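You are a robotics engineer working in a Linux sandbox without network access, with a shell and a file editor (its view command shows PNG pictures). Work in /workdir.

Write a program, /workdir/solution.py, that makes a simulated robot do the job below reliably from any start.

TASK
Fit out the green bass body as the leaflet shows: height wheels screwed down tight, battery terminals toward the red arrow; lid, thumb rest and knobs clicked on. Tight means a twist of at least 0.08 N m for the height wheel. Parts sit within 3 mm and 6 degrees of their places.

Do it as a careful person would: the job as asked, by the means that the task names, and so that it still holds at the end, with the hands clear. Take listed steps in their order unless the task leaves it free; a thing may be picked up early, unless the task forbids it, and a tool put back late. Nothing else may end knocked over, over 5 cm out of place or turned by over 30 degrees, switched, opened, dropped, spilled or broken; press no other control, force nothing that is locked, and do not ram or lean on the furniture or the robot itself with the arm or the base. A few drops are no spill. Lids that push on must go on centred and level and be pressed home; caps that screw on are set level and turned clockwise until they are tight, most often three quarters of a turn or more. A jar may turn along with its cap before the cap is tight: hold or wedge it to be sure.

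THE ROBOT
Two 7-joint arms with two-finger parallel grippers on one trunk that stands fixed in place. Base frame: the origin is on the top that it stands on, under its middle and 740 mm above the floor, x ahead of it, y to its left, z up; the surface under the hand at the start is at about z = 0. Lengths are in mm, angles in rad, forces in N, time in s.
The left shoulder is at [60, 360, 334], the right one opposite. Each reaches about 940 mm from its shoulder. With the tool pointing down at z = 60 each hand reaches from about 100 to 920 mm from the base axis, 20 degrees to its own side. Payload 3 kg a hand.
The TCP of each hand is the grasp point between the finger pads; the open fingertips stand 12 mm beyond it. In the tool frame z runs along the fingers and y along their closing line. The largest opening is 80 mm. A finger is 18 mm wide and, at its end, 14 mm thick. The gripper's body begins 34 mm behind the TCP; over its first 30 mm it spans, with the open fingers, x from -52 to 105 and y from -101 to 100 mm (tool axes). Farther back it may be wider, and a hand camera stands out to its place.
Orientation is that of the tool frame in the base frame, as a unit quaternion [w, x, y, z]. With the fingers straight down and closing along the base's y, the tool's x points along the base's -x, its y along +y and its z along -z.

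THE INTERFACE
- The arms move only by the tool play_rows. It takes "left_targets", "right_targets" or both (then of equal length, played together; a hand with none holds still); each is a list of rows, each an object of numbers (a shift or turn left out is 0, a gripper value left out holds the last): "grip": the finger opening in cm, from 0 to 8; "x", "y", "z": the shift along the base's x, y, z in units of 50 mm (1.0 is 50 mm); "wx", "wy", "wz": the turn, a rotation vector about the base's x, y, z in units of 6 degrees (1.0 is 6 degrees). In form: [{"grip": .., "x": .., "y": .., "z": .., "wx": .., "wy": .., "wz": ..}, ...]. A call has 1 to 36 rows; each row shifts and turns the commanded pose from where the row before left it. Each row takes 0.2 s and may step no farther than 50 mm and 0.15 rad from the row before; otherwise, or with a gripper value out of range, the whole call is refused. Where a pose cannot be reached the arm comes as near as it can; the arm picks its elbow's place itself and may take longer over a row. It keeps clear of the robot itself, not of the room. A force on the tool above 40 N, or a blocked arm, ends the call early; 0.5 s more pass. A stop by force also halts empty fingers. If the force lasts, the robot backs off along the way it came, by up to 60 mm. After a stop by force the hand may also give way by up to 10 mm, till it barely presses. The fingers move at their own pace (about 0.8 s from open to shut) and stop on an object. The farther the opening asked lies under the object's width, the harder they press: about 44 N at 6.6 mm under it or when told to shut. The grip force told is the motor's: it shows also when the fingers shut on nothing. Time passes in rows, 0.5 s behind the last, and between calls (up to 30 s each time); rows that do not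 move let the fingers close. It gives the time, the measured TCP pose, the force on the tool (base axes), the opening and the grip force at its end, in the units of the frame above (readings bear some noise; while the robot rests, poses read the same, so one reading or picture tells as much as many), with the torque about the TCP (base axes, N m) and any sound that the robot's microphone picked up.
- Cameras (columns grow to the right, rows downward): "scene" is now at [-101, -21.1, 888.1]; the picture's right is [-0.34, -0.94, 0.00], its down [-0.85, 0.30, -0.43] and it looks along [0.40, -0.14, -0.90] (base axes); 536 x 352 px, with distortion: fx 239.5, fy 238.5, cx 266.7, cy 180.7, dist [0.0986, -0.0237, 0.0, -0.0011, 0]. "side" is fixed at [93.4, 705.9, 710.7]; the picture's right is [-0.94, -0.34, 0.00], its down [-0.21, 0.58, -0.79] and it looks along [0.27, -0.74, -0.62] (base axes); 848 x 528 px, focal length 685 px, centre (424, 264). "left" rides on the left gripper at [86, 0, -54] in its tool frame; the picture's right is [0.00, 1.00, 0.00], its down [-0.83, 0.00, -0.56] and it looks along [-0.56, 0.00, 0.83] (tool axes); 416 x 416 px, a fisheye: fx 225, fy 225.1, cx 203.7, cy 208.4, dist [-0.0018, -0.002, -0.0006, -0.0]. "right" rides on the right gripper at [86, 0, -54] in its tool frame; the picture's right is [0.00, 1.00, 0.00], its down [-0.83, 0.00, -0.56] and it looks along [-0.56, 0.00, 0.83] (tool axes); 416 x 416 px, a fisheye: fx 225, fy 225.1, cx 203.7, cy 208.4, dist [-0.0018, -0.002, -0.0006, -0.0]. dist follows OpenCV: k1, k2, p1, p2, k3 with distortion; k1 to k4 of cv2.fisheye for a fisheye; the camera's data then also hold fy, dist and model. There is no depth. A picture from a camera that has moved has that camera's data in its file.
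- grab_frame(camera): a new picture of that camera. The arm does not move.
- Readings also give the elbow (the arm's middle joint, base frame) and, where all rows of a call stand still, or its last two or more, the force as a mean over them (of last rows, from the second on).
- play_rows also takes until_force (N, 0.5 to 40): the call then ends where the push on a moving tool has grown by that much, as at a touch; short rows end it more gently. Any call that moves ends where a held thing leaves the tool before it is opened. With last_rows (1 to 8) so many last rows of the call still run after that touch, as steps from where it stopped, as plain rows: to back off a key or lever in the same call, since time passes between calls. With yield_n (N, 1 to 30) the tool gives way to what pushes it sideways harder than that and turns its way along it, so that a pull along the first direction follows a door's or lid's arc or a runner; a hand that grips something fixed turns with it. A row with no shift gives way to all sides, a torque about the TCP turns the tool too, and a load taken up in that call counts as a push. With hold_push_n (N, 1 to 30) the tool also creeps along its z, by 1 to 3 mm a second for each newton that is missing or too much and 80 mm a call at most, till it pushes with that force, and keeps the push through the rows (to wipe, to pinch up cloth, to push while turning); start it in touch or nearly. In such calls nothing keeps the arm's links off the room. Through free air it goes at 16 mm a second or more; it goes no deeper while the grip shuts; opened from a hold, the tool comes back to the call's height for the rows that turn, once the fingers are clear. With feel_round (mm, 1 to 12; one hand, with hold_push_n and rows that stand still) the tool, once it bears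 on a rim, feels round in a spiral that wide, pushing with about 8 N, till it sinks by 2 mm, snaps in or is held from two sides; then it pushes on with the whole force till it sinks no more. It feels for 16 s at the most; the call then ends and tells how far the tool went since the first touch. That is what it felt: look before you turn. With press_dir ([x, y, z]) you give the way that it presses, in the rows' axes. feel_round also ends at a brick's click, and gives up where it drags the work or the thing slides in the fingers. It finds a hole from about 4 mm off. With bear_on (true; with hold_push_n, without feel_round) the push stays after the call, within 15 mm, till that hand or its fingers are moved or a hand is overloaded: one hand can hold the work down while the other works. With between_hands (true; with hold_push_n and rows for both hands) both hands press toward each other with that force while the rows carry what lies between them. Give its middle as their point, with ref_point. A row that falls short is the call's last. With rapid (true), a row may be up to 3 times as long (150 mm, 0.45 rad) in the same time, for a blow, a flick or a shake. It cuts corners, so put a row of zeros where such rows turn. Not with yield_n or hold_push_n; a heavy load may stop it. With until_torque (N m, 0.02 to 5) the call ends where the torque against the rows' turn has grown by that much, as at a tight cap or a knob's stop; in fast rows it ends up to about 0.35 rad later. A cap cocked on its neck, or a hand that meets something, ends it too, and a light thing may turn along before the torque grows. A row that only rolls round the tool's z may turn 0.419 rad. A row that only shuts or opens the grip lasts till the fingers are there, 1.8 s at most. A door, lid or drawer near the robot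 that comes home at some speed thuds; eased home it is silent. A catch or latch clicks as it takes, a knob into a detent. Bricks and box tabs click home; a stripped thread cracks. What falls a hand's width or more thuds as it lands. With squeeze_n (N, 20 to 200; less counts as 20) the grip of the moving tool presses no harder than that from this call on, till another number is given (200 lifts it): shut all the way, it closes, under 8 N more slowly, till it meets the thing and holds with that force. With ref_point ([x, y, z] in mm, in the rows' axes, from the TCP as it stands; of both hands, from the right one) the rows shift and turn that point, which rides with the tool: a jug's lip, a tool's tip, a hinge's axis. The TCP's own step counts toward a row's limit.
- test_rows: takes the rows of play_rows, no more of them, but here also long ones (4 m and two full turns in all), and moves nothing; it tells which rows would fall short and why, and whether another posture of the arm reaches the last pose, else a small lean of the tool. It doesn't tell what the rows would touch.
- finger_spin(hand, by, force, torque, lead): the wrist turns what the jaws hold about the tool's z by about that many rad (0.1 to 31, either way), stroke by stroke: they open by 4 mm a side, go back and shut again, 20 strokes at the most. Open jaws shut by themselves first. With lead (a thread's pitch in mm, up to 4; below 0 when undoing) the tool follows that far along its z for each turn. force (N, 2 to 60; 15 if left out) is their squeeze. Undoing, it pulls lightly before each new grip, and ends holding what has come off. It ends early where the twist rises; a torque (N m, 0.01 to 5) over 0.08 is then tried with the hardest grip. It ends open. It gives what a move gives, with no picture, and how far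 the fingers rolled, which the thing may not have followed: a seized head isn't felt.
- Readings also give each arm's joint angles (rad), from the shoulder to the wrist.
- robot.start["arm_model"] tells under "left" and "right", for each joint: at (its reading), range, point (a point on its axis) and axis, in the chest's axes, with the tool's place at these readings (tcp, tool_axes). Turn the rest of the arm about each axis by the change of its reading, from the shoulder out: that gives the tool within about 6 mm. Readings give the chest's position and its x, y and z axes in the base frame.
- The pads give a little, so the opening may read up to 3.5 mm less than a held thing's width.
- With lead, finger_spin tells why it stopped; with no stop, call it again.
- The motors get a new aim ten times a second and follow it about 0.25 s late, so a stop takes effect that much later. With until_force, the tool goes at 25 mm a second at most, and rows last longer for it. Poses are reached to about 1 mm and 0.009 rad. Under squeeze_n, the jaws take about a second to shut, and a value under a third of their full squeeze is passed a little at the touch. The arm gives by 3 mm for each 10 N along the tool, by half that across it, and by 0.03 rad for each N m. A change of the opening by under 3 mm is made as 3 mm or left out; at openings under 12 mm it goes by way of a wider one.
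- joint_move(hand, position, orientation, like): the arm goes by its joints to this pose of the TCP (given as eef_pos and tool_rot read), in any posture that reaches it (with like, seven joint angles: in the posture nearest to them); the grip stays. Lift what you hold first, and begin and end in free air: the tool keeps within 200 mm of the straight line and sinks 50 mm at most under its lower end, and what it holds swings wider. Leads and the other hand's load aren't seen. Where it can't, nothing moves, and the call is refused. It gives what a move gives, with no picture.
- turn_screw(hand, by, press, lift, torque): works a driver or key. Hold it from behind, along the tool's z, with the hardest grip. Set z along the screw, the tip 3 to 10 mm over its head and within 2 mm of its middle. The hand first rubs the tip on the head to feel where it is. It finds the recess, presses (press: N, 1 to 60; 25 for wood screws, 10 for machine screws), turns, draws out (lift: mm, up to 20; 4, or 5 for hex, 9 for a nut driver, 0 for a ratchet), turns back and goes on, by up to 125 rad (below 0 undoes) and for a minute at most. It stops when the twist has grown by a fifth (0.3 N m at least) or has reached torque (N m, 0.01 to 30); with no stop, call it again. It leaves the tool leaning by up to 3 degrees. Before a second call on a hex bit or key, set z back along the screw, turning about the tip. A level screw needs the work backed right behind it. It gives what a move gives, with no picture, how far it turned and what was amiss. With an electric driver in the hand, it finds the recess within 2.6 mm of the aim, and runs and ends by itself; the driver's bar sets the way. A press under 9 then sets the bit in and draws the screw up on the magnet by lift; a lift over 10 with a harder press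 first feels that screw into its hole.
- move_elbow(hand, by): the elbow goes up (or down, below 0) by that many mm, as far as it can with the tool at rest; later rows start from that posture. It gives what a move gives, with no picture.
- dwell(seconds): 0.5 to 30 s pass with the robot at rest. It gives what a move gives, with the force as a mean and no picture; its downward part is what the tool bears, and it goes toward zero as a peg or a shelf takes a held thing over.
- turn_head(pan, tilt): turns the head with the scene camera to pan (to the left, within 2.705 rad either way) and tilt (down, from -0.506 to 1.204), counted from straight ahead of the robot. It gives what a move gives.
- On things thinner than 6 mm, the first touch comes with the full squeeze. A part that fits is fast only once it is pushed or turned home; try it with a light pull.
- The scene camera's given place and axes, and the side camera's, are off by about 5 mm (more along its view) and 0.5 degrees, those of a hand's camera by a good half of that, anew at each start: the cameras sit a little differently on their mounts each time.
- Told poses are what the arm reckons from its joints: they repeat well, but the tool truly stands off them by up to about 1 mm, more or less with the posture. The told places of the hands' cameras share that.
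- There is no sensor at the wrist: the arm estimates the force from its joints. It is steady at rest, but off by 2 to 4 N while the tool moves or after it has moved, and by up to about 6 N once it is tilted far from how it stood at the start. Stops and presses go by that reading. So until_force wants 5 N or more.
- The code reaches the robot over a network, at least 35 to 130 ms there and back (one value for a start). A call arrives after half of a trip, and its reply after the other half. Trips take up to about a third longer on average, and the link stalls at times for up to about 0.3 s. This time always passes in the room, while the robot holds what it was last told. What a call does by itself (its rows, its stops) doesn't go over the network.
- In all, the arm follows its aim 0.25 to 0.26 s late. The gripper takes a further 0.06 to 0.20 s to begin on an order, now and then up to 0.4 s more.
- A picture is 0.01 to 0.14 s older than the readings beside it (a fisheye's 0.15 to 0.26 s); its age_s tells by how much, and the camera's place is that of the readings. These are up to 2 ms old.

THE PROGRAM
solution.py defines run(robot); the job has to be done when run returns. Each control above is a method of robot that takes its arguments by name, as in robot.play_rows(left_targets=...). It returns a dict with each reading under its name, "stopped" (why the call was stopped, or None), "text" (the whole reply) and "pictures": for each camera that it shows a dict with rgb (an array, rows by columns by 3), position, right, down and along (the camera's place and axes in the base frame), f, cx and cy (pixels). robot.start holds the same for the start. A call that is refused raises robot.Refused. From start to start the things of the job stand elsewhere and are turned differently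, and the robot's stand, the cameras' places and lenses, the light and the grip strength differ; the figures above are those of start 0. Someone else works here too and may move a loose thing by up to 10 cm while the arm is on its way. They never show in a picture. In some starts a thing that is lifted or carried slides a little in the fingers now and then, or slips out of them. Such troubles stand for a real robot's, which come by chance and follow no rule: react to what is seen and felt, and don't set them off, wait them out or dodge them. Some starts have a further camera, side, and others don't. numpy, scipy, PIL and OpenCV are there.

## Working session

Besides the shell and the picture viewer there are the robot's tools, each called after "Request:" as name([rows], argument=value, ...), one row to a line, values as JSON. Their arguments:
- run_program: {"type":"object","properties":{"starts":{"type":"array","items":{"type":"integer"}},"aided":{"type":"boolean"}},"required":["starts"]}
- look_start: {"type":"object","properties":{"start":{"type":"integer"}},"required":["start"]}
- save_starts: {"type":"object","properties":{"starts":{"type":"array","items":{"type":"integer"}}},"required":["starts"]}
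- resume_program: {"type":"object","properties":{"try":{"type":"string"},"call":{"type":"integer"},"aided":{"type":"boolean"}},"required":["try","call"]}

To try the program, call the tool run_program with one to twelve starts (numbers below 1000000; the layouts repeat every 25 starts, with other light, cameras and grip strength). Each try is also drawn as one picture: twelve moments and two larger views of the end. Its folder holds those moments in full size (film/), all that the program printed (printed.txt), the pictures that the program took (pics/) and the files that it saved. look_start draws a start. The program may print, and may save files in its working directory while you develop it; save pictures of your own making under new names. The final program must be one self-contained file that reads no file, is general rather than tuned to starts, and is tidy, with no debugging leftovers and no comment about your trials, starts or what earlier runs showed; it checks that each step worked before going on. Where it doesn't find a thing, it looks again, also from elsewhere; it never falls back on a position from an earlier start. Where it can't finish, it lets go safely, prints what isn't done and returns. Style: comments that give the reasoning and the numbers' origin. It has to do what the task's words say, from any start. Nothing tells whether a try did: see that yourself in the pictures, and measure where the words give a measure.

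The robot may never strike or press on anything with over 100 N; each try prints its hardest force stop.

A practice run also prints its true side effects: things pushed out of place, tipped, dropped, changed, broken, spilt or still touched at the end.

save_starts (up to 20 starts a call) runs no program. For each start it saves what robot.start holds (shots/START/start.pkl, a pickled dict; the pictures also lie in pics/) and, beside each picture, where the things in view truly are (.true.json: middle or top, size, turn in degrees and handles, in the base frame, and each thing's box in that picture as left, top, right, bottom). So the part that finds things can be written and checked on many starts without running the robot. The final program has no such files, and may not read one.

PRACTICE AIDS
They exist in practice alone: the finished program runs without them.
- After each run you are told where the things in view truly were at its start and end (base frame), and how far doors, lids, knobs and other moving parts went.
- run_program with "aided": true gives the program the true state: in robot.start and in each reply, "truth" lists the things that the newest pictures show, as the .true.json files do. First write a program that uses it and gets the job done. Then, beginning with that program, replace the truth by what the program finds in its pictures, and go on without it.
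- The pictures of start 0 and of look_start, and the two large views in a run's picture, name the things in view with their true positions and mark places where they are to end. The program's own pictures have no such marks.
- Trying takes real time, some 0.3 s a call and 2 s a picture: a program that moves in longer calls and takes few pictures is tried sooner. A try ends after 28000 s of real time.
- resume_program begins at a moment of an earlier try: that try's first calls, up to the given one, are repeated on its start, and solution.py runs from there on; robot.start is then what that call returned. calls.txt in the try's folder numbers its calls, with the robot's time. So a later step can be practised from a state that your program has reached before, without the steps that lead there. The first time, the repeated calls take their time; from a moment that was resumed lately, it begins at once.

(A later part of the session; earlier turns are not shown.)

Request:
run_program(starts=[25,26,27,28,29,30,31,32,33,34,35,36], aided=true)

```text
start 25: the program ran to its end; ended at 1319 s after 819 calls; force stops 5, the hardest at 47 N; side effects: none; picture: runs/013_start25/film.png
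truly, at the start (base frame, mm): pickup pad middle [111.0, -560.0, 6.0], turned -48.0 degrees; soapbar pickup middle [494.0, -656.0, 10.0], turned 120.0 degrees; pickup pad middle [393.0, -483.0, 6.0], turned -70.0 degrees; soapbar pickup middle [548.0, -553.0, 10.0], turned -176.0 degrees; bridge bar middle [311.0, 108.0, 6.0], turned -90.0 degrees; saddle middle [404.0, 283.0, 8.0], turned 54.0 degrees; saddle middle [178.0, 139.0, 8.0], turned -108.0 degrees; saddle middle [222.0, 207.0, 8.0], turned 177.0 degrees; saddle middle [440.0, 300.0, 8.0], turned -49.0 degrees; tailpiece middle [322.0, 199.0, 7.0], turned 58.0 degrees; nine-volt battery middle [395.0, -660.0, 9.0], turned -96.0 degrees; height wheel middle [134.0, 272.0, 4.0], turned 54.0 degrees; height wheel middle [628.0, 190.0, 4.0], turned -132.0 degrees; battery lid middle [221.0, -481.0, 7.0], turned -97.0 degrees; wooden thumb rest middle [418.0, 116.0, 8.0], turned 130.0 degrees; black knurled knob middle [584.0, 97.0, 9.0], turned -138.0 degrees
truly, at the end (base frame, mm): pickup pad middle [325.0, -227.0, 32.0], turned -90.0 degrees; soapbar pickup middle [324.0, -227.0, 47.0], turned -89.0 degrees; pickup pad middle [323.0, -124.0, 32.0], turned -89.0 degrees; soapbar pickup middle [323.0, -124.0, 47.0], turned -89.0 degrees; bridge bar middle [322.0, -55.0, 59.0], turned -89.0 degrees; saddle middle [313.0, -55.0, 67.0], turned 90.0 degrees; saddle middle [332.0, -55.0, 67.0], turned -89.0 degrees; saddle middle [351.0, -54.0, 67.0], turned 91.0 degrees; saddle middle [294.0, -55.0, 67.0], turned -89.0 degrees; tailpiece middle [321.0, 2.0, 52.0], turned 90.0 degrees; nine-volt battery middle [427.0, -72.0, 35.0], turned -90.0 degrees; height wheel middle [276.0, -55.0, 49.0], turned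 -6.0 degrees; height wheel middle [368.0, -54.0, 49.0], turned -160.0 degrees; battery lid middle [427.0, -70.0, 51.0], turned 91.0 degrees; wooden thumb rest middle [402.0, -176.0, 53.0], turned 91.0 degrees; black knurled knob middle [202.0, -63.0, 56.0], turned -168.0 degrees
done 19 troubles 16 sim 1318.9 real 2109 ["black knob: the left arm can't get down to the black knob that way", "black knob: the left arm can't get down to the black knob that way"]

start 26: the program ran to its end; ended at 1209 s after 767 calls; force stops 0; side effects: none; picture: runs/013_start26/film.png
truly, at the start (base frame, mm): pickup pad middle [239.0, -439.0, 6.0], turned -4.0 degrees; soapbar pickup middle [598.0, -404.0, 10.0], turned -120.0 degrees; pickup pad middle [434.0, -517.0, 6.0], turned -62.0 degrees; soapbar pickup middle [557.0, -544.0, 10.0], turned 97.0 degrees; bridge bar middle [441.0, 179.0, 6.0], turned 79.0 degrees; saddle middle [644.0, 250.0, 8.0], turned -163.0 degrees; saddle middle [544.0, 142.0, 8.0], turned 128.0 degrees; saddle middle [113.0, 83.0, 8.0], turned -119.0 degrees; saddle middle [369.0, 303.0, 8.0], turned 109.0 degrees; tailpiece middle [226.0, 195.0, 7.0], turned -86.0 degrees; nine-volt battery middle [143.0, -466.0, 9.0], turned 141.0 degrees; height wheel middle [63.0, -55.0, 4.0], turned 109.0 degrees; height wheel middle [317.0, 180.0, 4.0], turned 73.0 degrees; battery lid middle [386.0, -410.0, 7.0], turned 86.0 degrees; wooden thumb rest middle [455.0, 289.0, 8.0], turned -75.0 degrees; black knurled knob middle [560.0, 315.0, 9.0], turned 101.0 degrees
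truly, at the end (base frame, mm): pickup pad middle [325.0, -175.0, 32.0], turned 90.0 degrees; soapbar pickup middle [324.0, -175.0, 47.0], turned -90.0 degrees; pickup pad middle [324.0, -73.0, 32.0], turned -90.0 degrees; soapbar pickup middle [325.0, -72.0, 47.0], turned 90.0 degrees; bridge bar middle [325.0, -2.0, 59.0], turned 90.0 degrees; saddle middle [315.0, -2.0, 67.0], turned 90.0 degrees; saddle middle [335.0, -2.0, 67.0], turned 90.0 degrees; saddle middle [354.0, -2.0, 67.0], turned -90.0 degrees; saddle middle [296.0, -3.0, 67.0], turned 90.0 degrees; tailpiece middle [324.0, 53.0, 52.0], turned -90.0 degrees; nine-volt battery middle [428.0, -20.0, 35.0], turned -90.0 degrees; height wheel middle [278.0, -3.0, 49.0], turned 139.0 degrees; height wheel middle [370.0, -2.0, 49.0], turned 22.0 degrees; battery lid middle [428.0, -19.0, 51.0], turned -90.0 degrees; wooden thumb rest middle [403.0, -124.0, 53.0], turned 90.0 degrees; black knurled knob middle [226.0, 33.0, 56.0], turned 44.0 degrees
done 19 troubles 9 sim 1209.4 real 1963 ['battery: no clear way for the right arm', 'battery: no clear way for the right arm']

start 27: the program ran to its end; ended at 1363 s after 853 calls; force stops 0; side effects: none; picture: runs/013_start27/film.png
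truly, at the start (base frame, mm): pickup pad middle [511.0, -354.0, 6.0], turned 111.0 degrees; soapbar pickup middle [240.0, -315.0, 10.0], turned 63.0 degrees; pickup pad middle [264.0, -218.0, 6.0], turned -83.0 degrees; soapbar pickup middle [671.0, -286.0, 10.0], turned -10.0 degrees; bridge bar middle [345.0, 437.0, 6.0], turned 77.0 degrees; saddle middle [449.0, 532.0, 8.0], turned -124.0 degrees; saddle middle [470.0, 428.0, 8.0], turned -174.0 degrees; saddle middle [507.0, 501.0, 8.0], turned 36.0 degrees; saddle middle [340.0, 551.0, 8.0], turned -64.0 degrees; tailpiece middle [118.0, 195.0, 7.0], turned -145.0 degrees; nine-volt battery middle [466.0, -231.0, 9.0], turned 41.0 degrees; height wheel middle [640.0, 371.0, 4.0], turned 167.0 degrees; height wheel middle [588.0, 386.0, 4.0], turned 116.0 degrees; battery lid middle [123.0, -186.0, 7.0], turned -14.0 degrees; wooden thumb rest middle [691.0, 385.0, 8.0], turned 82.0 degrees; black knurled knob middle [414.0, 620.0, 9.0], turned 76.0 degrees
truly, at the end (base frame, mm): pickup pad middle [375.0, 26.0, 32.0], turned 90.0 degrees; soapbar pickup middle [375.0, 128.0, 47.0], turned 90.0 degrees; pickup pad middle [374.0, 128.0, 32.0], turned -90.0 degrees; soapbar pickup middle [375.0, 26.0, 47.0], turned 90.0 degrees; bridge bar middle [374.0, 198.0, 59.0], turned 90.0 degrees; saddle middle [384.0, 198.0, 67.0], turned -90.0 degrees; saddle middle [364.0, 197.0, 67.0], turned 90.0 degrees; saddle middle [402.0, 197.0, 67.0], turned -90.0 degrees; saddle middle [345.0, 198.0, 67.0], turned -90.0 degrees; tailpiece middle [374.0, 253.0, 52.0], turned 90.0 degrees; nine-volt battery middle [478.0, 180.0, 35.0], turned -90.0 degrees; height wheel middle [328.0, 197.0, 49.0], turned -162.0 degrees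; height wheel middle [420.0, 198.0, 49.0], turned 117.0 degrees; battery lid middle [478.0, 181.0, 51.0], turned 90.0 degrees; wooden thumb rest middle [452.0, 76.0, 53.0], turned 90.0 degrees; black knurled knob middle [254.0, 190.0, 56.0], turned 137.0 degrees
done 19 troubles 5 sim 1362.8 real 2074 ['lid: joint_move was refused: it found no way there; nothing moved', 'lid: joint_move was refused: it found no way there; nothing moved']

start 28: the program ran to its end; ended at 1206 s after 726 calls; force stops 5, the hardest at 48 N; side effects: none; picture: runs/013_start28/film.png
truly, at the start (base frame, mm): pickup pad middle [608.0, -469.0, 6.0], turned 35.0 degrees; soapbar pickup middle [457.0, -648.0, 10.0], turned 99.0 degrees; pickup pad middle [310.0, -517.0, 6.0], turned -80.0 degrees; soapbar pickup middle [85.0, -484.0, 10.0], turned -71.0 degrees; bridge bar middle [337.0, 137.0, 6.0], turned 164.0 degrees; saddle middle [526.0, 328.0, 8.0], turned -109.0 degrees; saddle middle [321.0, 318.0, 8.0], turned 73.0 degrees; saddle middle [479.0, 136.0, 8.0], turned -161.0 degrees; saddle middle [211.0, 194.0, 8.0], turned -83.0 degrees; tailpiece middle [598.0, 120.0, 7.0], turned -153.0 degrees; nine-volt battery middle [410.0, -480.0, 9.0], turned -93.0 degrees; height wheel middle [535.0, 146.0, 4.0], turned -139.0 degrees; height wheel middle [544.0, 240.0, 4.0], turned -125.0 degrees; battery lid middle [325.0, -604.0, 7.0], turned -116.0 degrees; wooden thumb rest middle [421.0, 196.0, 8.0], turned -94.0 degrees; black knurled knob middle [372.0, 233.0, 9.0], turned -170.0 degrees
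truly, at the end (base frame, mm): soapbar pickup middle [323.0, -123.0, 47.0], turned 91.0 degrees; pickup pad middle [324.0, -124.0, 32.0], turned -90.0 degrees; soapbar pickup middle [325.0, -225.0, 47.0], turned 91.0 degrees; bridge bar middle [323.0, -54.0, 59.0], turned 91.0 degrees; saddle middle [314.0, -54.0, 67.0], turned -89.0 degrees; saddle middle [351.0, -53.0, 67.0], turned 91.0 degrees; saddle middle [295.0, -54.0, 67.0], turned 91.0 degrees; saddle middle [332.0, -54.0, 67.0], turned -89.0 degrees; tailpiece middle [321.0, 2.0, 52.0], turned 91.0 degrees; nine-volt battery middle [426.0, -70.0, 35.0], turned -90.0 degrees; height wheel middle [276.0, -54.0, 49.0], turned -167.0 degrees; height wheel middle [368.0, -53.0, 49.0], turned -153.0 degrees; battery lid middle [426.0, -69.0, 51.0], turned -89.0 degrees; wooden thumb rest middle [402.0, -174.0, 54.0], turned 91.0 degrees; black knurled knob middle [224.0, -19.0, 56.0], turned 161.0 degrees; black knurled knob middle [202.0, -62.0, 56.0], turned 129.0 degrees
done 19 troubles 18 sim 1206.3 real 2048 ['battery: the battery is no longer where it was', 'battery: the battery is no longer where it was']

start 29: the program ran to its end; ended at 943 s after 604 calls; force stops 1, the hardest at 40 N; side effects: none; picture: runs/013_start29/film.png
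truly, at the start (base frame, mm): pickup pad middle [408.0, -430.0, 6.0], turned -111.0 degrees; soapbar pickup middle [407.0, -524.0, 10.0], turned 35.0 degrees; pickup pad middle [305.0, -468.0, 6.0], turned -117.0 degrees; soapbar pickup middle [128.0, -509.0, 10.0], turned 7.0 degrees; bridge bar middle [399.0, 158.0, 6.0], turned -94.0 degrees; saddle middle [283.0, 315.0, 8.0], turned 88.0 degrees; saddle middle [64.0, 117.0, 8.0], turned 22.0 degrees; saddle middle [246.0, 164.0, 8.0], turned -6.0 degrees; saddle middle [320.0, 357.0, 8.0], turned 168.0 degrees; tailpiece middle [541.0, 181.0, 7.0], turned 175.0 degrees; nine-volt battery middle [186.0, -618.0, 9.0], turned 122.0 degrees; height wheel middle [229.0, 217.0, 4.0], turned 49.0 degrees; height wheel middle [232.0, 280.0, 4.0], turned -116.0 degrees; battery lid middle [317.0, -563.0, 7.0], turned 111.0 degrees; wooden thumb rest middle [421.0, 258.0, 8.0], turned -173.0 degrees; black knurled knob middle [295.0, 212.0, 9.0], turned 87.0 degrees
truly, at the end (base frame, mm): pickup pad middle [274.0, -73.0, 32.0], turned 91.0 degrees; soapbar pickup middle [274.0, -73.0, 47.0], turned -89.0 degrees; pickup pad middle [274.0, -175.0, 32.0], turned -90.0 degrees; soapbar pickup middle [413.0, -504.0, 10.0], turned 5.0 degrees; bridge bar middle [399.0, 158.0, 6.0], turned -94.0 degrees; saddle middle [283.0, 315.0, 8.0], turned 88.0 degrees; saddle middle [64.0, 117.0, 8.0], turned 22.0 degrees; saddle middle [246.0, 164.0, 8.0], turned -6.0 degrees; saddle middle [320.0, 357.0, 8.0], turned 168.0 degrees; tailpiece middle [541.0, 181.0, 7.0], turned 175.0 degrees; nine-volt battery middle [186.0, -618.0, 9.0], turned 122.0 degrees; height wheel middle [229.0, 217.0, 4.0], turned 49.0 degrees;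 height wheel middle [232.0, 280.0, 4.0], turned -116.0 degrees; battery lid middle [317.0, -563.0, 7.0], turned 111.0 degrees; wooden thumb rest middle [421.0, 258.0, 8.0], turned -173.0 degrees; black knurled knob middle [295.0, 212.0, 9.0], turned 87.0 degrees
done 3 troubles 6 sim 943.2 real 1386 ['pickup: no clear way for the right arm', 'Stopped: the pickup would not go into its place. Not fitted: pickup, h']

start 30: the program ran to its end; ended at 226 s after 141 calls; force stops 0; side effects: bd pad0 is still touched; picture: runs/013_start30/film.png
truly, at the start (base frame, mm): pickup pad middle [146.0, -248.0, 6.0], turned 31.0 degrees; soapbar pickup middle [650.0, -377.0, 10.0], turned 157.0 degrees; pickup pad middle [346.0, -261.0, 6.0], turned -127.0 degrees; soapbar pickup middle [433.0, -401.0, 10.0], turned -104.0 degrees; bridge bar middle [348.0, 511.0, 6.0], turned -166.0 degrees; saddle middle [496.0, 500.0, 8.0], turned 77.0 degrees; saddle middle [197.0, 492.0, 8.0], turned 155.0 degrees; saddle middle [230.0, 512.0, 8.0], turned -80.0 degrees; saddle middle [541.0, 531.0, 8.0], turned -18.0 degrees; tailpiece middle [506.0, 392.0, 7.0], turned -70.0 degrees; nine-volt battery middle [564.0, -213.0, 9.0], turned 134.0 degrees; height wheel middle [544.0, 483.0, 4.0], turned 142.0 degrees; height wheel middle [293.0, 399.0, 4.0], turned -99.0 degrees; battery lid middle [317.0, -418.0, 7.0], turned -1.0 degrees; wooden thumb rest middle [687.0, 432.0, 8.0], turned -93.0 degrees; black knurled knob middle [617.0, 378.0, 9.0], turned -108.0 degrees
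truly, at the end (base frame, mm): pickup pad middle [149.0, -247.0, 50.0], turned 29.0 degrees; soapbar pickup middle [650.0, -377.0, 10.0], turned 157.0 degrees; pickup pad middle [375.0, 128.0, 32.0], turned -89.0 degrees; soapbar pickup middle [433.0, -401.0, 10.0], turned -104.0 degrees; bridge bar middle [348.0, 511.0, 6.0], turned -166.0 degrees; saddle middle [496.0, 500.0, 8.0], turned 77.0 degrees; saddle middle [197.0, 492.0, 8.0], turned 155.0 degrees; saddle middle [230.0, 512.0, 8.0], turned -80.0 degrees; saddle middle [541.0, 531.0, 8.0], turned -18.0 degrees; tailpiece middle [506.0, 392.0, 7.0], turned -70.0 degrees; nine-volt battery middle [564.0, -213.0, 9.0], turned 134.0 degrees; height wheel middle [544.0, 483.0, 4.0], turned 142.0 degrees; height wheel middle [293.0, 399.0, 4.0], turned -99.0 degrees; battery lid middle [317.0, -418.0, 7.0], turned -1.0 degrees; wooden thumb rest middle [687.0, 432.0, 8.0], turned -93.0 degrees; black knurled knob middle [617.0, 378.0, 9.0], turned -108.0 degrees
done 1 troubles 25 sim 225.8 real 849 ['Stopped: the pad would not go into its place. Not fitted: pad, pickup,', 'The left arm stays where it is: no clear way for the left arm']

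start 31: the program ran to its end; ended at 1682 s after 1125 calls; force stops 0; side effects: none; picture: runs/013_start31/film.png
truly, at the start (base frame, mm): pickup pad middle [194.0, -225.0, 6.0], turned 42.0 degrees; soapbar pickup middle [514.0, -235.0, 10.0], turned 79.0 degrees; pickup pad middle [346.0, -226.0, 6.0], turned -90.0 degrees; soapbar pickup middle [604.0, -377.0, 10.0], turned 64.0 degrees; bridge bar middle [431.0, 349.0, 6.0], turned 118.0 degrees; saddle middle [290.0, 366.0, 8.0], turned -168.0 degrees; saddle middle [287.0, 400.0, 8.0], turned -178.0 degrees; saddle middle [213.0, 471.0, 8.0], turned -122.0 degrees; saddle middle [524.0, 458.0, 8.0], turned 172.0 degrees; tailpiece middle [653.0, 487.0, 7.0], turned 76.0 degrees; nine-volt battery middle [278.0, -319.0, 9.0], turned 55.0 degrees; height wheel middle [316.0, 328.0, 4.0], turned 88.0 degrees; height wheel middle [424.0, 500.0, 4.0], turned 66.0 degrees; battery lid middle [367.0, -368.0, 7.0], turned -38.0 degrees; wooden thumb rest middle [435.0, 419.0, 8.0], turned -9.0 degrees; black knurled knob middle [446.0, 594.0, 9.0], turned 120.0 degrees
truly, at the end (base frame, mm): pickup pad middle [375.0, 26.0, 32.0], turned 89.0 degrees; soapbar pickup middle [375.0, 128.0, 47.0], turned 90.0 degrees; pickup pad middle [375.0, 128.0, 32.0], turned -91.0 degrees; soapbar pickup middle [376.0, 26.0, 47.0], turned 90.0 degrees; bridge bar middle [375.0, 198.0, 59.0], turned 90.0 degrees; saddle middle [366.0, 198.0, 67.0], turned -90.0 degrees; saddle middle [385.0, 198.0, 67.0], turned -90.0 degrees; saddle middle [404.0, 197.0, 67.0], turned -90.0 degrees; saddle middle [347.0, 197.0, 67.0], turned 90.0 degrees; tailpiece middle [375.0, 254.0, 52.0], turned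 90.0 degrees; nine-volt battery middle [273.0, -261.0, 9.0], turned 53.0 degrees; height wheel middle [329.0, 197.0, 49.0], turned 29.0 degrees; height wheel middle [421.0, 197.0, 49.0], turned 5.0 degrees; battery lid middle [367.0, -368.0, 7.0], turned -38.0 degrees; wooden thumb rest middle [453.0, 75.0, 53.0], turned -90.0 degrees; black knurled knob middle [446.0, 594.0, 9.0], turned 120.0 degrees
done 13 troubles 41 sim 1682.1 real 2321 ['battery: the battery is no longer where it was', 'Stopped: the battery would not go into its place. Not fitted: battery,']

start 32: the program ran to its end; ended at 1349 s after 793 calls; force stops 6, the hardest at 44 N; side effects: none; picture: runs/013_start32/film.png
truly, at the start (base frame, mm): pickup pad middle [304.0, -591.0, 6.0], turned 101.0 degrees; soapbar pickup middle [98.0, -501.0, 10.0], turned -101.0 degrees; pickup pad middle [270.0, -525.0, 6.0], turned -95.0 degrees; soapbar pickup middle [466.0, -565.0, 10.0], turned 1.0 degrees; bridge bar middle [401.0, 116.0, 6.0], turned -78.0 degrees; saddle middle [269.0, 293.0, 8.0], turned 24.0 degrees; saddle middle [439.0, 268.0, 8.0], turned 119.0 degrees; saddle middle [603.0, 90.0, 8.0], turned 91.0 degrees; saddle middle [558.0, 120.0, 8.0], turned 49.0 degrees; tailpiece middle [551.0, 239.0, 7.0], turned 39.0 degrees; nine-volt battery middle [125.0, -654.0, 9.0], turned 121.0 degrees; height wheel middle [102.0, -16.0, 4.0], turned -110.0 degrees; height wheel middle [181.0, 174.0, 4.0], turned 131.0 degrees; battery lid middle [604.0, -513.0, 7.0], turned -133.0 degrees; wooden thumb rest middle [241.0, 131.0, 8.0], turned -60.0 degrees; black knurled knob middle [300.0, 125.0, 9.0], turned 97.0 degrees
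truly, at the end (base frame, mm): pickup pad middle [324.0, -124.0, 32.0], turned 90.0 degrees; soapbar pickup middle [325.0, -226.0, 47.0], turned 90.0 degrees; pickup pad middle [325.0, -226.0, 32.0], turned -90.0 degrees; soapbar pickup middle [324.0, -124.0, 47.0], turned 90.0 degrees; bridge bar middle [323.0, -54.0, 59.0], turned -90.0 degrees; saddle middle [333.0, -55.0, 67.0], turned -90.0 degrees; saddle middle [295.0, -55.0, 67.0], turned 91.0 degrees; saddle middle [352.0, -54.0, 67.0], turned 90.0 degrees; saddle middle [314.0, -55.0, 67.0], turned 90.0 degrees; tailpiece middle [322.0, 2.0, 52.0], turned 91.0 degrees; nine-volt battery middle [427.0, -72.0, 35.0], turned -90.0 degrees; height wheel middle [277.0, -54.0, 49.0], turned -139.0 degrees; height wheel middle [369.0, -53.0, 49.0], turned 100.0 degrees; battery lid middle [427.0, -70.0, 51.0], turned 90.0 degrees; wooden thumb rest middle [402.0, -175.0, 53.0], turned -90.0 degrees; black knurled knob middle [225.0, -19.0, 56.0], turned 71.0 degrees
done 19 troubles 3 sim 1348.5 real 2181 ['black knob: it caught on its way in', 'chrome knob: it caught on its way in']

start 33: the program ran to its end; ended at 1116 s after 694 calls; force stops 0; side effects: none; picture: runs/013_start33/film.png
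truly, at the start (base frame, mm): pickup pad middle [379.0, -417.0, 6.0], turned -112.0 degrees; soapbar pickup middle [647.0, -577.0, 10.0], turned 144.0 degrees; pickup pad middle [254.0, -501.0, 6.0], turned -102.0 degrees; soapbar pickup middle [534.0, -573.0, 10.0], turned -156.0 degrees; bridge bar middle [373.0, 171.0, 6.0], turned -55.0 degrees; saddle middle [283.0, 264.0, 8.0], turned -20.0 degrees; saddle middle [325.0, 247.0, 8.0], turned 123.0 degrees; saddle middle [267.0, 187.0, 8.0], turned 27.0 degrees; saddle middle [522.0, 307.0, 8.0], turned -49.0 degrees; tailpiece middle [525.0, 238.0, 7.0], turned -95.0 degrees; nine-volt battery middle [164.0, -444.0, 9.0], turned 77.0 degrees; height wheel middle [557.0, 160.0, 4.0], turned -98.0 degrees; height wheel middle [478.0, 127.0, 4.0], turned -139.0 degrees; battery lid middle [399.0, -599.0, 7.0], turned -113.0 degrees; wooden thumb rest middle [475.0, 192.0, 8.0], turned -177.0 degrees; black knurled knob middle [473.0, 368.0, 9.0], turned 177.0 degrees
truly, at the end (base frame, mm): pickup pad middle [375.0, -72.0, 32.0], turned -90.0 degrees; soapbar pickup middle [375.0, -175.0, 47.0], turned -91.0 degrees; pickup pad middle [375.0, -175.0, 32.0], turned -90.0 degrees; soapbar pickup middle [375.0, -73.0, 47.0], turned -90.0 degrees; bridge bar middle [375.0, -3.0, 59.0], turned -90.0 degrees; saddle middle [385.0, -3.0, 67.0], turned -91.0 degrees; saddle middle [366.0, -2.0, 67.0], turned 89.0 degrees; saddle middle [403.0, -3.0, 67.0], turned -91.0 degrees; saddle middle [347.0, -3.0, 67.0], turned -90.0 degrees; tailpiece middle [375.0, 53.0, 52.0], turned -90.0 degrees; nine-volt battery middle [479.0, -22.0, 35.0], turned -90.0 degrees; height wheel middle [421.0, -3.0, 49.0], turned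 -129.0 degrees; height wheel middle [329.0, -3.0, 49.0], turned -169.0 degrees; battery lid middle [479.0, -20.0, 51.0], turned -90.0 degrees; wooden thumb rest middle [453.0, -125.0, 53.0], turned -90.0 degrees; black knurled knob middle [277.0, 33.0, 56.0], turned 88.0 degrees
done 19 troubles 5 sim 1116.1 real 1843 ['battery: the battery is no longer where it was', 'battery: the battery is no longer where it was']

start 34: the program ran to its end; ended at 1326 s after 826 calls; force stops 1, the hardest at 40 N; side effects: none; picture: runs/013_start34/film.png
truly, at the start (base frame, mm): pickup pad middle [242.0, -304.0, 6.0], turned -142.0 degrees; soapbar pickup middle [529.0, -219.0, 10.0], turned -96.0 degrees; pickup pad middle [397.0, -320.0, 6.0], turned -63.0 degrees; soapbar pickup middle [654.0, -238.0, 10.0], turned 163.0 degrees; bridge bar middle [482.0, 525.0, 6.0], turned -162.0 degrees; saddle middle [204.0, 374.0, 8.0], turned -167.0 degrees; saddle middle [364.0, 480.0, 8.0], turned 139.0 degrees; saddle middle [574.0, 316.0, 8.0], turned 115.0 degrees; saddle middle [570.0, 372.0, 8.0], turned -132.0 degrees; tailpiece middle [649.0, 429.0, 7.0], turned -121.0 degrees; nine-volt battery middle [101.0, -11.0, 9.0], turned -24.0 degrees; height wheel middle [246.0, 499.0, 4.0], turned 127.0 degrees; height wheel middle [431.0, 352.0, 4.0], turned 89.0 degrees; battery lid middle [146.0, -102.0, 7.0], turned -46.0 degrees; wooden thumb rest middle [487.0, 366.0, 8.0], turned -78.0 degrees; black knurled knob middle [360.0, 365.0, 9.0], turned 96.0 degrees
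truly, at the end (base frame, mm): pickup pad middle [375.0, 25.0, 32.0], turned -89.0 degrees; soapbar pickup middle [374.0, 127.0, 47.0], turned -90.0 degrees; pickup pad middle [374.0, 127.0, 32.0], turned -90.0 degrees; soapbar pickup middle [374.0, 26.0, 47.0], turned -90.0 degrees; bridge bar middle [374.0, 197.0, 59.0], turned 90.0 degrees; saddle middle [403.0, 198.0, 67.0], turned -90.0 degrees; saddle middle [345.0, 197.0, 67.0], turned 90.0 degrees; saddle middle [384.0, 197.0, 67.0], turned 90.0 degrees; saddle middle [365.0, 197.0, 67.0], turned -90.0 degrees; tailpiece middle [374.0, 253.0, 52.0], turned -90.0 degrees; nine-volt battery middle [201.0, -184.0, 10.0], turned 6.0 degrees; height wheel middle [328.0, 197.0, 49.0], turned 96.0 degrees; height wheel middle [420.0, 197.0, 49.0], turned 58.0 degrees; battery lid middle [146.0, -102.0, 7.0], turned -46.0 degrees; wooden thumb rest middle [453.0, 75.0, 53.0], turned -90.0 degrees; black knurled knob middle [360.0, 365.0, 9.0], turned 96.0 degrees
done 13 troubles 33 sim 1325.8 real 1897 ['battery: the battery is no longer where it was', 'Stopped: the battery would not go into its place. Not fitted: battery,']

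start 35: the program ran to its end; ended at 1490 s after 951 calls; force stops 3, the hardest at 40 N; side effects: none; picture: runs/013_start35/film.png
truly, at the start (base frame, mm): pickup pad middle [141.0, -568.0, 6.0], turned 155.0 degrees; soapbar pickup middle [335.0, -616.0, 10.0], turned 116.0 degrees; pickup pad middle [375.0, -535.0, 6.0], turned -100.0 degrees; soapbar pickup middle [221.0, -458.0, 10.0], turned -114.0 degrees; bridge bar middle [632.0, 257.0, 6.0], turned -23.0 degrees; saddle middle [175.0, 280.0, 8.0], turned -14.0 degrees; saddle middle [555.0, 205.0, 8.0], turned 120.0 degrees; saddle middle [183.0, 236.0, 8.0], turned -4.0 degrees; saddle middle [596.0, 88.0, 8.0], turned -136.0 degrees; tailpiece middle [376.0, 302.0, 7.0], turned -163.0 degrees; nine-volt battery middle [49.0, -216.0, 9.0], turned -78.0 degrees; height wheel middle [221.0, 166.0, 4.0], turned -87.0 degrees; height wheel middle [439.0, 110.0, 4.0], turned 25.0 degrees; battery lid middle [235.0, -585.0, 7.0], turned 93.0 degrees; wooden thumb rest middle [135.0, 143.0, 8.0], turned -168.0 degrees; black knurled knob middle [457.0, 170.0, 9.0], turned -165.0 degrees
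truly, at the end (base frame, mm): pickup pad middle [326.0, -224.0, 32.0], turned -90.0 degrees; soapbar pickup middle [324.0, -122.0, 47.0], turned 90.0 degrees; pickup pad middle [324.0, -122.0, 32.0], turned -91.0 degrees; soapbar pickup middle [324.0, -225.0, 47.0], turned -90.0 degrees; bridge bar middle [325.0, -52.0, 59.0], turned -90.0 degrees; saddle middle [334.0, -52.0, 67.0], turned -91.0 degrees; saddle middle [296.0, -52.0, 67.0], turned 90.0 degrees; saddle middle [315.0, -52.0, 67.0], turned -91.0 degrees; saddle middle [354.0, -52.0, 67.0], turned -90.0 degrees; tailpiece middle [324.0, 4.0, 52.0], turned 90.0 degrees; nine-volt battery middle [428.0, -71.0, 35.0], turned -90.0 degrees; height wheel middle [278.0, -52.0, 49.0], turned -86.0 degrees; height wheel middle [370.0, -52.0, 49.0], turned 27.0 degrees; battery lid middle [428.0, -69.0, 51.0], turned -90.0 degrees; wooden thumb rest middle [402.0, -174.0, 53.0], turned 90.0 degrees; black knurled knob middle [226.0, -17.0, 56.0], turned -166.0 degrees
done 19 troubles 11 sim 1489.8 real 2295 ['battery: joint_move was refused: it found no way there; nothing moved', 'chrome knob: it caught on its way in']

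start 36: the program ran to its end; ended at 756 s after 515 calls; force stops 0; side effects: none; picture: runs/013_start36/film.png
truly, at the start (base frame, mm): pickup pad middle [437.0, -494.0, 6.0], turned -81.0 degrees; soapbar pickup middle [401.0, -411.0, 10.0], turned -96.0 degrees; pickup pad middle [196.0, -437.0, 6.0], turned -98.0 degrees; soapbar pickup middle [558.0, -551.0, 10.0], turned -142.0 degrees; bridge bar middle [403.0, 241.0, 6.0], turned 163.0 degrees; saddle middle [465.0, 114.0, 8.0], turned -49.0 degrees; saddle middle [267.0, 309.0, 8.0], turned 169.0 degrees; saddle middle [560.0, 117.0, 8.0], turned 148.0 degrees; saddle middle [613.0, 151.0, 8.0], turned -59.0 degrees; tailpiece middle [352.0, 365.0, 7.0], turned -97.0 degrees; nine-volt battery middle [345.0, -580.0, 9.0], turned 51.0 degrees; height wheel middle [243.0, 201.0, 4.0], turned 20.0 degrees; height wheel middle [307.0, 235.0, 4.0], turned -63.0 degrees; battery lid middle [422.0, -574.0, 7.0], turned 49.0 degrees; wooden thumb rest middle [189.0, 238.0, 8.0], turned 62.0 degrees; black knurled knob middle [469.0, 217.0, 9.0], turned -9.0 degrees
truly, at the end (base frame, mm): pickup pad middle [275.0, -73.0, 32.0], turned -90.0 degrees; soapbar pickup middle [275.0, -73.0, 47.0], turned 90.0 degrees; pickup pad middle [275.0, -175.0, 32.0], turned -90.0 degrees; soapbar pickup middle [535.0, -505.0, 10.0], turned -145.0 degrees; bridge bar middle [403.0, 241.0, 6.0], turned 163.0 degrees; saddle middle [465.0, 114.0, 8.0], turned -49.0 degrees; saddle middle [267.0, 309.0, 8.0], turned 169.0 degrees; saddle middle [560.0, 117.0, 8.0], turned 148.0 degrees; saddle middle [613.0, 151.0, 8.0], turned -59.0 degrees; tailpiece middle [352.0, 365.0, 7.0], turned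 -97.0 degrees; nine-volt battery middle [345.0, -580.0, 9.0], turned 51.0 degrees; height wheel middle [243.0, 201.0, 4.0], turned 20.0 degrees; height wheel middle [307.0, 235.0, 4.0], turned -63.0 degrees; battery lid middle [422.0, -574.0, 7.0], turned 49.0 degrees; wooden thumb rest middle [189.0, 238.0, 8.0], turned 62.0 degrees; black knurled knob middle [469.0, 217.0, 9.0], turned -9.0 degrees
done 3 troubles 4 sim 756.0 real 1206 ['pickup: no clear way for the right arm', 'Stopped: the pickup would not go into its place. Not fitted: pickup, h']
```

```bash
cd /workdir/runs; for k in 25 26 27 28 29 30; do echo "#### $k"; grep -E '!!|STOP|Traceback' 013_start$k/notes.txt | cut -c1-190 | awk '{k=$0; sub(/^\[[^]]*\] /,"",k); if (k==p) n++; else {if(n) print "   x" n+1; n=0; print}; p=k} END{if(n) print "   x" n+1}'; done
```

```text
#### 25
[240 t=464 s56] !! height wheel: the height wheel is no longer where it was
[421 t=790 s99] STOP play_rows right joints allow a turn about the tool's z of: [0.873, -6.283] | the right tool went since the first touch: [0.2, 0.6, 0.0] | stops so far: 1, the hardest at
[470 t=853 s107] !! battery: the battery is no longer where it was
   x11
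[651 t=1098 s153] !! black knob: the left arm can't get down to the black knob that way
   x4
[685 t=1142 s161] STOP play_rows right joints allow a turn about the tool's z of: [1.745, -5.585] | the right tool went since the first touch: [-0.8, 0.1, -0.1] | stops so far: 1, the hardes
[734 t=1206 s168] STOP play_rows left joints allow a turn about the tool's z of: [3.316, -3.84] | the left tool went since the first touch: [-0.5, 0.2, -8.2] | stops so far: 1, the hardest a
[769 t=1254 s174] STOP play_rows right joints allow a turn about the tool's z of: [3.491, -3.491] | the right tool went since the first touch: [-2.9, -1.8, -13.7] | heard: snap | stops so fa
[809 t=1306 s180] STOP play_rows right joints allow a turn about the tool's z of: [2.793, -2.967] | the right tool went since the first touch: [0.4, -0.2, 0.0] | stops so far: 5, the hardest
#### 26
[81 t=135 s26] !! pad: the pad is no longer where it was
[252 t=448 s62] !! height wheel: the left arm can't get down to the height wheel that way
[273 t=472 s64] !! height wheel: joint_move was refused: it found no way there; nothing moved
[429 t=770 s95] STOP play_rows left joints allow a turn about the tool's z of: [5.411, -1.92] | the left tool went since the first touch: [2.5, 2.0, -4.0] | stopped in row 1 (left hand): it 
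[435 t=776 s96] !! saddle: no clear way for the left arm
[500 t=866 s108] STOP play_rows left joints allow a turn about the tool's z of: [3.665, -3.316] | the left tool went since the first touch: [0.1, -0.9, -5.8] | stopped in row 1 (left hand): 
[558 t=941 s116] !! battery: no clear way for the right arm
   x5
[655 t=1074 s134] STOP play_rows left joints allow a turn about the tool's z of: [2.967, -4.363] | the left tool went since the first touch: [0.2, 0.5, 0.0] | stopped in row 1 (left hand): i
[689 t=1113 s140] STOP play_rows left joints allow a turn about the tool's z of: [4.363, -2.967] | the left tool went since the first touch: [-0.8, 1.0, -8.8] | stopped in row 1 (left hand):
[756 t=1198 s152] STOP play_rows right joints allow a turn about the tool's z of: [2.793, -3.491] | the right tool went since the first touch: [-0.1, -0.4, 0.0] | stopped in row 1 (right han
#### 27
[134 t=217 s36] !! pickup: joint_move was refused: it found no way there; nothing moved
[585 t=1022 s124] !! battery: the battery is no longer where it was
[622 t=1074 s133] !! lid: the left arm can't get down to the lid that way
[633 t=1080 s133] !! lid: joint_move was refused: it found no way there; nothing moved
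   x2
[807 t=1310 s160] STOP play_rows right joints allow a turn about the tool's z of: [4.014, -2.967] | the right tool went since the first touch: [0.0, 0.6, 0.0] | stopped in row 1 (right hand)
#### 28
[102 t=178 s29] STOP play_rows right joints allow a turn about the tool's z of: [1.222, -6.109] | stops so far: 1, the hardest at 40 N | stopped in row 14 (right hand): the force on the tool
[102 t=178 s29] !! pad: the right arm was stopped: stopped in row 14 (right hand): the force on the tool passed its limit at 40 N (the readings are from after the stop); the commanded pose i
[107 t=185 s30] !! pad: the pad is no longer where it was
[191 t=304 s46] !! pickup: no clear way for the right arm
   x14
[311 t=693 s70] STOP play_rows left joints allow a turn about the tool's z of: [2.269, -4.887] | the left tool went since the first touch: [-0.5, 1.1, -0.1] | stops so far: 1, the hardest at
[388 t=788 s88] STOP play_rows right joints allow a turn about the tool's z of: [2.094, -5.236] | the right tool went since the first touch: [-1.2, -2.6, -4.0] | stops so far: 1, the hardest
[415 t=821 s94] STOP play_rows right joints allow a turn about the tool's z of: [2.094, -5.236] | the right tool went since the first touch: [2.0, -0.4, 0.0] | stops so far: 1, the hardest a
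[443 t=856 s100] STOP play_rows left joints allow a turn about the tool's z of: [0.524, -6.283] | the left tool went since the first touch: [-0.1, 3.0, -6.8] | stops so far: 1, the hardest a
[503 t=927 s109] !! battery: the battery is no longer where it was
   x2
[591 t=1034 s129] STOP play_rows right joints allow a turn about the tool's z of: [3.84, -3.491] | the right tool went since the first touch: [-0.3, -0.4, 0.2] | stops so far: 1, the hardest
[625 t=1073 s135] STOP play_rows left joints allow a turn about the tool's z of: [2.793, -4.363] | the left tool went since the first touch: [-0.1, 0.2, -7.8] | stops so far: 1, the hardest 
[660 t=1119 s141] STOP play_rows right joints allow a turn about the tool's z of: [3.491, -2.793] | the right tool went since the first touch: [-2.6, -3.5, -12.1] | heard: snap | stops so fa
[714 t=1193 s148] STOP play_rows right joints allow a turn about the tool's z of: [3.142, -2.793] | the right tool went since the first touch: [0.1, -0.3, 0.1] | stops so far: 5, the hardest
#### 29
[107 t=180 s31] !! pad: no clear way for the right arm
[268 t=432 s50] STOP joint_move stops so far: 1, the hardest at 40 N | stopped (right hand): the force on the tool passed its limit at 40 N (the readings are from after the stop); the comman
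[268 t=432 s50] !! pickup: the right arm was stopped: stopped (right hand): the force on the tool passed its limit at 40 N (the readings are from after the stop); the commanded pose is now t
[295 t=472 s54] !! pickup: no clear way for the right arm
   x3
[602 t=940 s79] !! Stopped: the pickup would not go into its place. Not fitted: pickup, height wheel, height wheel, bridge, saddle, saddle, saddle, saddle, thumb rest, tailpiece, battery, li
#### 30
[105 t=172 s31] !! pad: the left arm can't get down to the pad that way
   x4
[141 t=226 s37] !! pad: there is no free place for the pad
   x19
[141 t=226 s37] !! Stopped: the pad would not go into its place. Not fitted: pad, pickup, pickup, height wheel, height wheel, bridge, saddle, saddle, saddle, saddle, thumb rest, tailpiece, b
[141 t=226 s37] !! The left arm stays where it is: no clear way for the left arm
```

```bash
cd /workdir/runs; for k in 31 32 33 34 35 36; do echo "#### $k"; grep -E '!!|STOP|Traceback' 013_start$k/notes.txt | cut -c1-190 | awk '{k=$0; sub(/^\[[^]]*\] /,"",k); if (k==p) n++; else {if(n) print "   x" n+1; n=0; print}; p=k} END{if(n) print "   x" n+1}'; done; grep -c TRUE-IN-HAND 013_*/notes.txt
```

```text
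#### 31
[110 t=174 s30] !! pad: joint_move was refused: it found no way there; nothing moved
   x3
[133 t=189 s31] !! pad: the left arm can't get down to the pad that way
[144 t=196 s31] !! pad: joint_move was refused: it found no way there; nothing moved
   x3
[169 t=212 s32] !! pad: the left arm can't get down to the pad that way
   x2
[184 t=222 s33] !! pad: joint_move was refused: it found no way there; nothing moved
   x2
[200 t=233 s34] !! pad: the left arm can't get down to the pad that way
[208 t=237 s34] !! pad: joint_move was refused: it found no way there; nothing moved
[271 t=321 s46] STOP play_rows right joints allow a turn about the tool's z of: [1.745, -5.236] | the right tool went since the first touch: [-0.3, -0.9, 0.6] | stopped in row 1 (right hand)
[286 t=348 s46] !! pickup: it caught on its way in
[341 t=421 s57] STOP play_rows right joints allow a turn about the tool's z of: [1.92, -5.236] | the right tool went since the first touch: [-0.1, -0.9, 0.5] | stopped in row 1 (right hand):
[356 t=448 s57] !! pickup: it caught on its way in
[509 t=862 s90] !! saddle: no clear way for the right arm
   x2
[747 t=1131 s141] STOP play_rows left joints allow a turn about the tool's z of: [3.491, -3.84] | the left tool went since the first touch: [-0.3, -2.0, -6.8] | stopped in row 1 (left hand):
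[796 t=1183 s148] !! battery: joint_move was refused: it found no way there; nothing moved
[809 t=1199 s151] STOP play_rows left joints allow a turn about the tool's z of: [6.283, 0.0] | stopped in row 4 (left hand): the held thing left the tool; the commanded pose is now the meas
[809 t=1199 s151] !! battery: the battery slipped out of the left hand
[811 t=1202 s151] !! battery: no clear way for the left arm
   x2
[871 t=1302 s165] !! battery: the battery is no longer where it was
   x19
[1123 t=1678 s219] !! Stopped: the battery would not go into its place. Not fitted: battery, lid, black knob, black knob, chrome knob, chrome knob
#### 32
[145 t=234 s41] !! pickup: the pickup is no longer where it was
[449 t=880 s103] STOP play_rows right joints allow a turn about the tool's z of: [4.014, -3.491] | the right tool went since the first touch: [-0.5, 0.6, -5.1] | stopped in row 1 (right hand
[564 t=1027 s127] STOP play_rows left joints allow a turn about the tool's z of: [5.585, -1.745] | the left tool went since the first touch: [-1.5, 0.6, -7.6] | stopped in row 1 (left hand):
[579 t=1051 s127] !! black knob: it caught on its way in
[609 t=1096 s132] STOP play_rows left joints allow a turn about the tool's z of: [4.014, -3.316] | the left tool went since the first touch: [0.6, 0.6, -0.4] | stopped in row 1 (left hand): 
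[644 t=1144 s138] STOP play_rows left joints allow a turn about the tool's z of: [3.142, -4.189] | the left tool went since the first touch: [-0.4, 0.2, -0.1] | stopped in row 1 (left hand):
[678 t=1189 s144] STOP play_rows right joints allow a turn about the tool's z of: [3.84, -3.316] | the right tool went since the first touch: [-1.6, -2.1, -14.1] | heard: snap | stops so far
[693 t=1202 s144] STOP play_rows right joints allow a turn about the tool's z of: [3.84, -3.316] | stops so far: 6, the hardest at 44 N | stopped in row 1 (right hand): the force on the tool
[734 t=1258 s151] STOP play_rows right joints allow a turn about the tool's z of: [3.142, -2.793] | the right tool went since the first touch: [-0.7, -0.2, -5.4] | stops so far: 6, the harde
[749 t=1282 s151] !! chrome knob: it caught on its way in
[778 t=1332 s156] STOP play_rows left joints allow a turn about the tool's z of: [3.491, -3.491] | the left tool went since the first touch: [-0.5, 0.0, -0.2] | stops so far: 6, the hardest 
#### 33
[102 t=162 s30] !! pad: the right arm can't get down to the pad that way
[229 t=426 s57] !! height wheel: the height wheel is no longer where it was
[255 t=464 s63] STOP play_rows left joints allow a turn about the tool's z of: [3.316, -4.014] | the left tool went since the first touch: [0.0, 0.0, -0.1] | stopped in row 1 (left hand): it
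[411 t=752 s99] STOP play_rows left joints allow a turn about the tool's z of: [3.491, -3.316] | the left tool went since the first touch: [0.0, -0.6, -5.2] | stopped in row 1 (left hand): i
[456 t=805 s107] !! battery: the right arm can't get down to the battery that way
[486 t=850 s111] !! battery: the battery is no longer where it was
   x2
[583 t=981 s133] STOP play_rows left joints allow a turn about the tool's z of: [5.411, -1.92] | the left tool went since the first touch: [-0.1, 0.3, 0.2] | stopped in row 1 (left hand): it
[616 t=1019 s139] STOP play_rows left joints allow a turn about the tool's z of: [5.585, -1.745] | the left tool went since the first touch: [-2.3, 0.3, -9.6] | stopped in row 1 (left hand):
[649 t=1060 s145] STOP play_rows right joints allow a turn about the tool's z of: [3.491, -3.84] | the right tool went since the first touch: [0.2, -1.9, -8.6] | stopped in row 1 (right hand
[683 t=1104 s151] STOP play_rows right joints allow a turn about the tool's z of: [3.84, -3.491] | the right tool went since the first touch: [0.3, -0.6, -0.1] | stopped in row 1 (right hand
#### 34
[111 t=178 s30] !! pad: joint_move was refused: it found no way there; nothing moved
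   x4
[282 t=476 s56] !! height wheel: joint_move was refused: it found no way there; nothing moved
   x4
[476 t=797 s89] !! saddle: the left arm can't get down to the saddle that way
[559 t=898 s101] STOP play_rows left joints allow a turn about the tool's z of: [3.491, -3.84] | the left tool went since the first touch: [-0.5, -2.0, -6.8] | stops so far: 1, the hardest a
[618 t=970 s110] !! battery: the battery is no longer where it was
   x23
[825 t=1322 s157] !! Stopped: the battery would not go into its place. Not fitted: battery, lid, black knob, black knob, chrome knob, chrome knob
#### 35
[127 t=215 s32] !! pad: the pad is no longer where it was
[432 t=850 s106] !! saddle: the right arm can't get down to the saddle that way
   x2
[515 t=948 s121] STOP joint_move stops so far: 2, the hardest at 40 N | stopped (left hand): the force on the tool passed its limit at 40 N (the readings are from after the stop); the comman
[515 t=948 s121] !! saddle: the left arm was stopped: stopped (left hand): the force on the tool passed its limit at 40 N (the readings are from after the stop); the commanded pose is now th
[516 t=949 s121] STOP joint_move stops so far: 3, the hardest at 40 N | stopped (left hand): the force on the tool passed its limit at 40 N (the readings are from after the stop); the comman
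[516 t=949 s121] !! saddle: the left arm was stopped: stopped (left hand): the force on the tool passed its limit at 40 N (the readings are from after the stop); the commanded pose is now th
[579 t=1032 s133] STOP play_rows right joints allow a turn about the tool's z of: [0.873, -6.283] | the right tool went since the first touch: [-0.7, -2.8, -6.8] | stops so far: 3, the harde
[627 t=1083 s140] !! battery: joint_move was refused: it found no way there; nothing moved
   x5
[787 t=1278 s170] STOP play_rows left joints allow a turn about the tool's z of: [2.967, -4.363] | the left tool went since the first touch: [0.2, 0.7, -1.2] | heard: snap | stops so far: 3,
[827 t=1318 s176] STOP play_rows left joints allow a turn about the tool's z of: [2.793, -4.363] | the left tool went since the first touch: [-0.1, 0.5, -8.0] | stops so far: 3, the hardest 
[876 t=1392 s182] !! chrome knob: it caught on its way in
[906 t=1436 s187] STOP play_rows left joints allow a turn about the tool's z of: [3.316, -3.84] | the left tool went since the first touch: [0.8, 2.3, -9.8] | stops so far: 3, the hardest at
#### 36
[192 t=286 s45] !! pickup: no clear way for the right arm
   x3
[513 t=753 s71] !! Stopped: the pickup would not go into its place. Not fitted: pickup, height wheel, height wheel, bridge, saddle, saddle, saddle, saddle, thumb rest, tailpiece, battery, li
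013_start25/notes.txt:3
013_start26/notes.txt:7
013_start27/notes.txt:2
013_start28/notes.txt:10
013_start29/notes.txt:0
013_start30/notes.txt:0
013_start31/notes.txt:6
013_start32/notes.txt:3
013_start33/notes.txt:5
013_start34/notes.txt:6
013_start35/notes.txt:9
013_start36/notes.txt:1
```

```bash
cd /workdir/runs; for k in 25 34 31 33; do echo "#### $k"; awk '/== 13/{f=1} /== 14/{f=0} f' 013_start$k/notes.txt | cut -c1-150 | head -14; done; grep -h "grip battery" 013_*/notes.txt | awk '{print $6}' | tr '\n' ' '; echo; grep -h "find_again battery" 013_*/notes.txt | awk '{print $6}' | tr '\n' ' '
```

```text
#### 25
[466 t=846 s106] == 13 battery things 19
[466 t=846 s106] plan battery [ 396. -658.] right plain cost 1.0 yaw -96 lean 0 open 39
[470 t=853 s107] find_again battery 0.70 [0.11 0.27] -0.56
[470 t=853 s107] !! battery: the battery is no longer where it was
[477 t=863 s109] plan battery [ 396. -657.] right plain cost 0.6 yaw 84 lean 0 open 39
[480 t=867 s110] find_again battery 0.60 [-0.38 -0.45] -0.12
[480 t=867 s110] !! battery: the battery is no longer where it was
[487 t=876 s112] plan battery [ 396. -657.] right plain cost 0.8 yaw 84 lean 0 open 39
[490 t=881 s113] find_again battery 0.61 [-0.07 -0.4 ] 0.66
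[490 t=881 s113] !! battery: the battery is no longer where it was
[497 t=890 s115] plan battery [ 396. -657.] right plain cost 0.8 yaw 83 lean 0 open 39
[500 t=895 s116] find_again battery 0.58 [-0.34 -0.65] -0.09
[500 t=895 s116] !! battery: the battery is no longer where it was
[507 t=904 s118] plan battery [ 396. -657.] right plain cost 0.8 yaw 83 lean 0 open 39
#### 34
[599 t=943 s108] == 13 battery things 19
[599 t=943 s108] plan battery [100.  -9.] left awkward cost 6.2 yaw 158 lean 27 open 39
[603 t=950 s109] find_again battery 1.18 [-0.68 -0.97] -1.42
[607 t=956 s109] grip battery 25.60 37.80
[612 t=964 s109] set [ 198.08 -183.32] 3.24
[614 t=966 s109] plan battery [ 198. -183.] left plain cost 1.6 yaw -174 lean -0 open 39
[618 t=970 s110] find_again battery 0.42 [ 0.47 -1.69] 0.22
[618 t=970 s110] !! battery: the battery is no longer where it was
[623 t=979 s111] plan battery [ 201. -183.] left plain cost 1.7 yaw 7 lean -0 open 39
[627 t=988 s112] find_again battery 0.29 [-0.35 -0.96] -0.10
[627 t=988 s112] !! battery: the battery is no longer where it was
[632 t=996 s113] plan battery [ 201. -183.] left plain cost 1.4 yaw 6 lean -0 open 39
[636 t=1004 s114] find_again battery 0.46 [-0.39 -1.28] 0.15
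[636 t=1004 s114] !! battery: the battery is no longer where it was
#### 31
[788 t=1178 s148] == 13 battery things 19
[788 t=1178 s148] plan battery [ 279. -321.] left plain cost 2.1 yaw -126 lean 0 open 39
[790 t=1181 s148] REFUSED joint_move it found no way there; nothing moved
[792 t=1183 s148] REFUSED joint_move it found no way there; nothing moved
[793 t=1183 s148] REFUSED joint_move it found no way there; nothing moved
[794 t=1183 s148] REFUSED joint_move it found no way there; nothing moved
[795 t=1183 s148] REFUSED joint_move it found no way there; nothing moved
[796 t=1183 s148] REFUSED joint_move it found no way there; nothing moved
[796 t=1183 s148] !! battery: joint_move was refused: it found no way there; nothing moved
[796 t=1183 s148] plan battery [ 279. -321.] left plain cost 3.6 yaw 54 lean -0 open 39
[800 t=1190 s149] find_again battery 1.10 [-0.14  1.58] 0.62
[804 t=1193 s150] find_again battery 1.34 [-0.27  0.04] 0.08
[806 t=1196 s150] grip battery 25.10 33.20
[808 t=1197 s151] held battery [0.13 0.2 ] 0.56 free [-2.65 -0.07  1.88] 3.53 0.65
#### 33
[451 t=796 s106] == 13 battery things 19
[451 t=796 s106] plan battery [ 167. -445.] right awkward cost 4.9 yaw 167 lean 19 open 63
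[455 t=805 s107] find_again battery 1.38 [0.   2.57] -0.03
[456 t=805 s107] !! battery: the right arm can't get down to the battery that way
[456 t=805 s107] plan battery [ 164. -444.] right drag [ 47. -28.   0.] cost 4.3 yaw -61 lean -50 open 0
[460 t=813 s108] find_again battery 0.98 [-1.9  -0.21] -1.08
[469 t=826 s109] dragged battery 1.26 [ 47.36 -27.96   0.  ] [ 47.13 -27.65  -0.01] 0.88
[469 t=826 s109] plan battery [ 211. -474.] right awkward cost 3.3 yaw -13 lean -38 open 63
[472 t=829 s110] find_again battery 1.20 [ 0.76 -1.08] 0.09
[476 t=835 s110] grip battery 48.00 30.90
[480 t=843 s110] set [ 291.01 -602.17] 0.29
[482 t=845 s110] plan battery [ 291. -602.] right plain cost 0.7 yaw -103 lean -0 open 39
[486 t=850 s111] find_again battery 0.59 [-0.59  0.7 ] -0.28
[486 t=850 s111] !! battery: the battery is no longer where it was
25.10 25.30 25.30 25.10 25.00 25.00 25.10 48.10 25.00 48.00 25.20 25.60 25.40 25.00 
0.70 0.60 0.61 0.58 0.51 0.64 0.64 0.68 0.60 0.75 0.59 0.83 1.05 1.16 1.19 0.99 1.03 0.69 0.87 1.16 0.73 0.73 0.92 1.04 1.10 1.34 1.38 0.09 0.38 0.28 0.22 0.22 0.38 0.21 0.20 0.19 0.44 0.37 0.26 0.19 0.25 0.09 0.22 0.29 0.17 0.32 1.02 1.27 1.38 0.98 1.20 0.59 0.69 0.88 1.12 1.18 0.42 0.29 0.46 0.48 0.38 0.42 0.29 0.40 0.42 0.40 0.45 0.47 0.41 0.31 0.38 0.39 0.42 0.54 0.36 0.45 0.44 0.54 0.26 1.40 0.94 1.20 
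```

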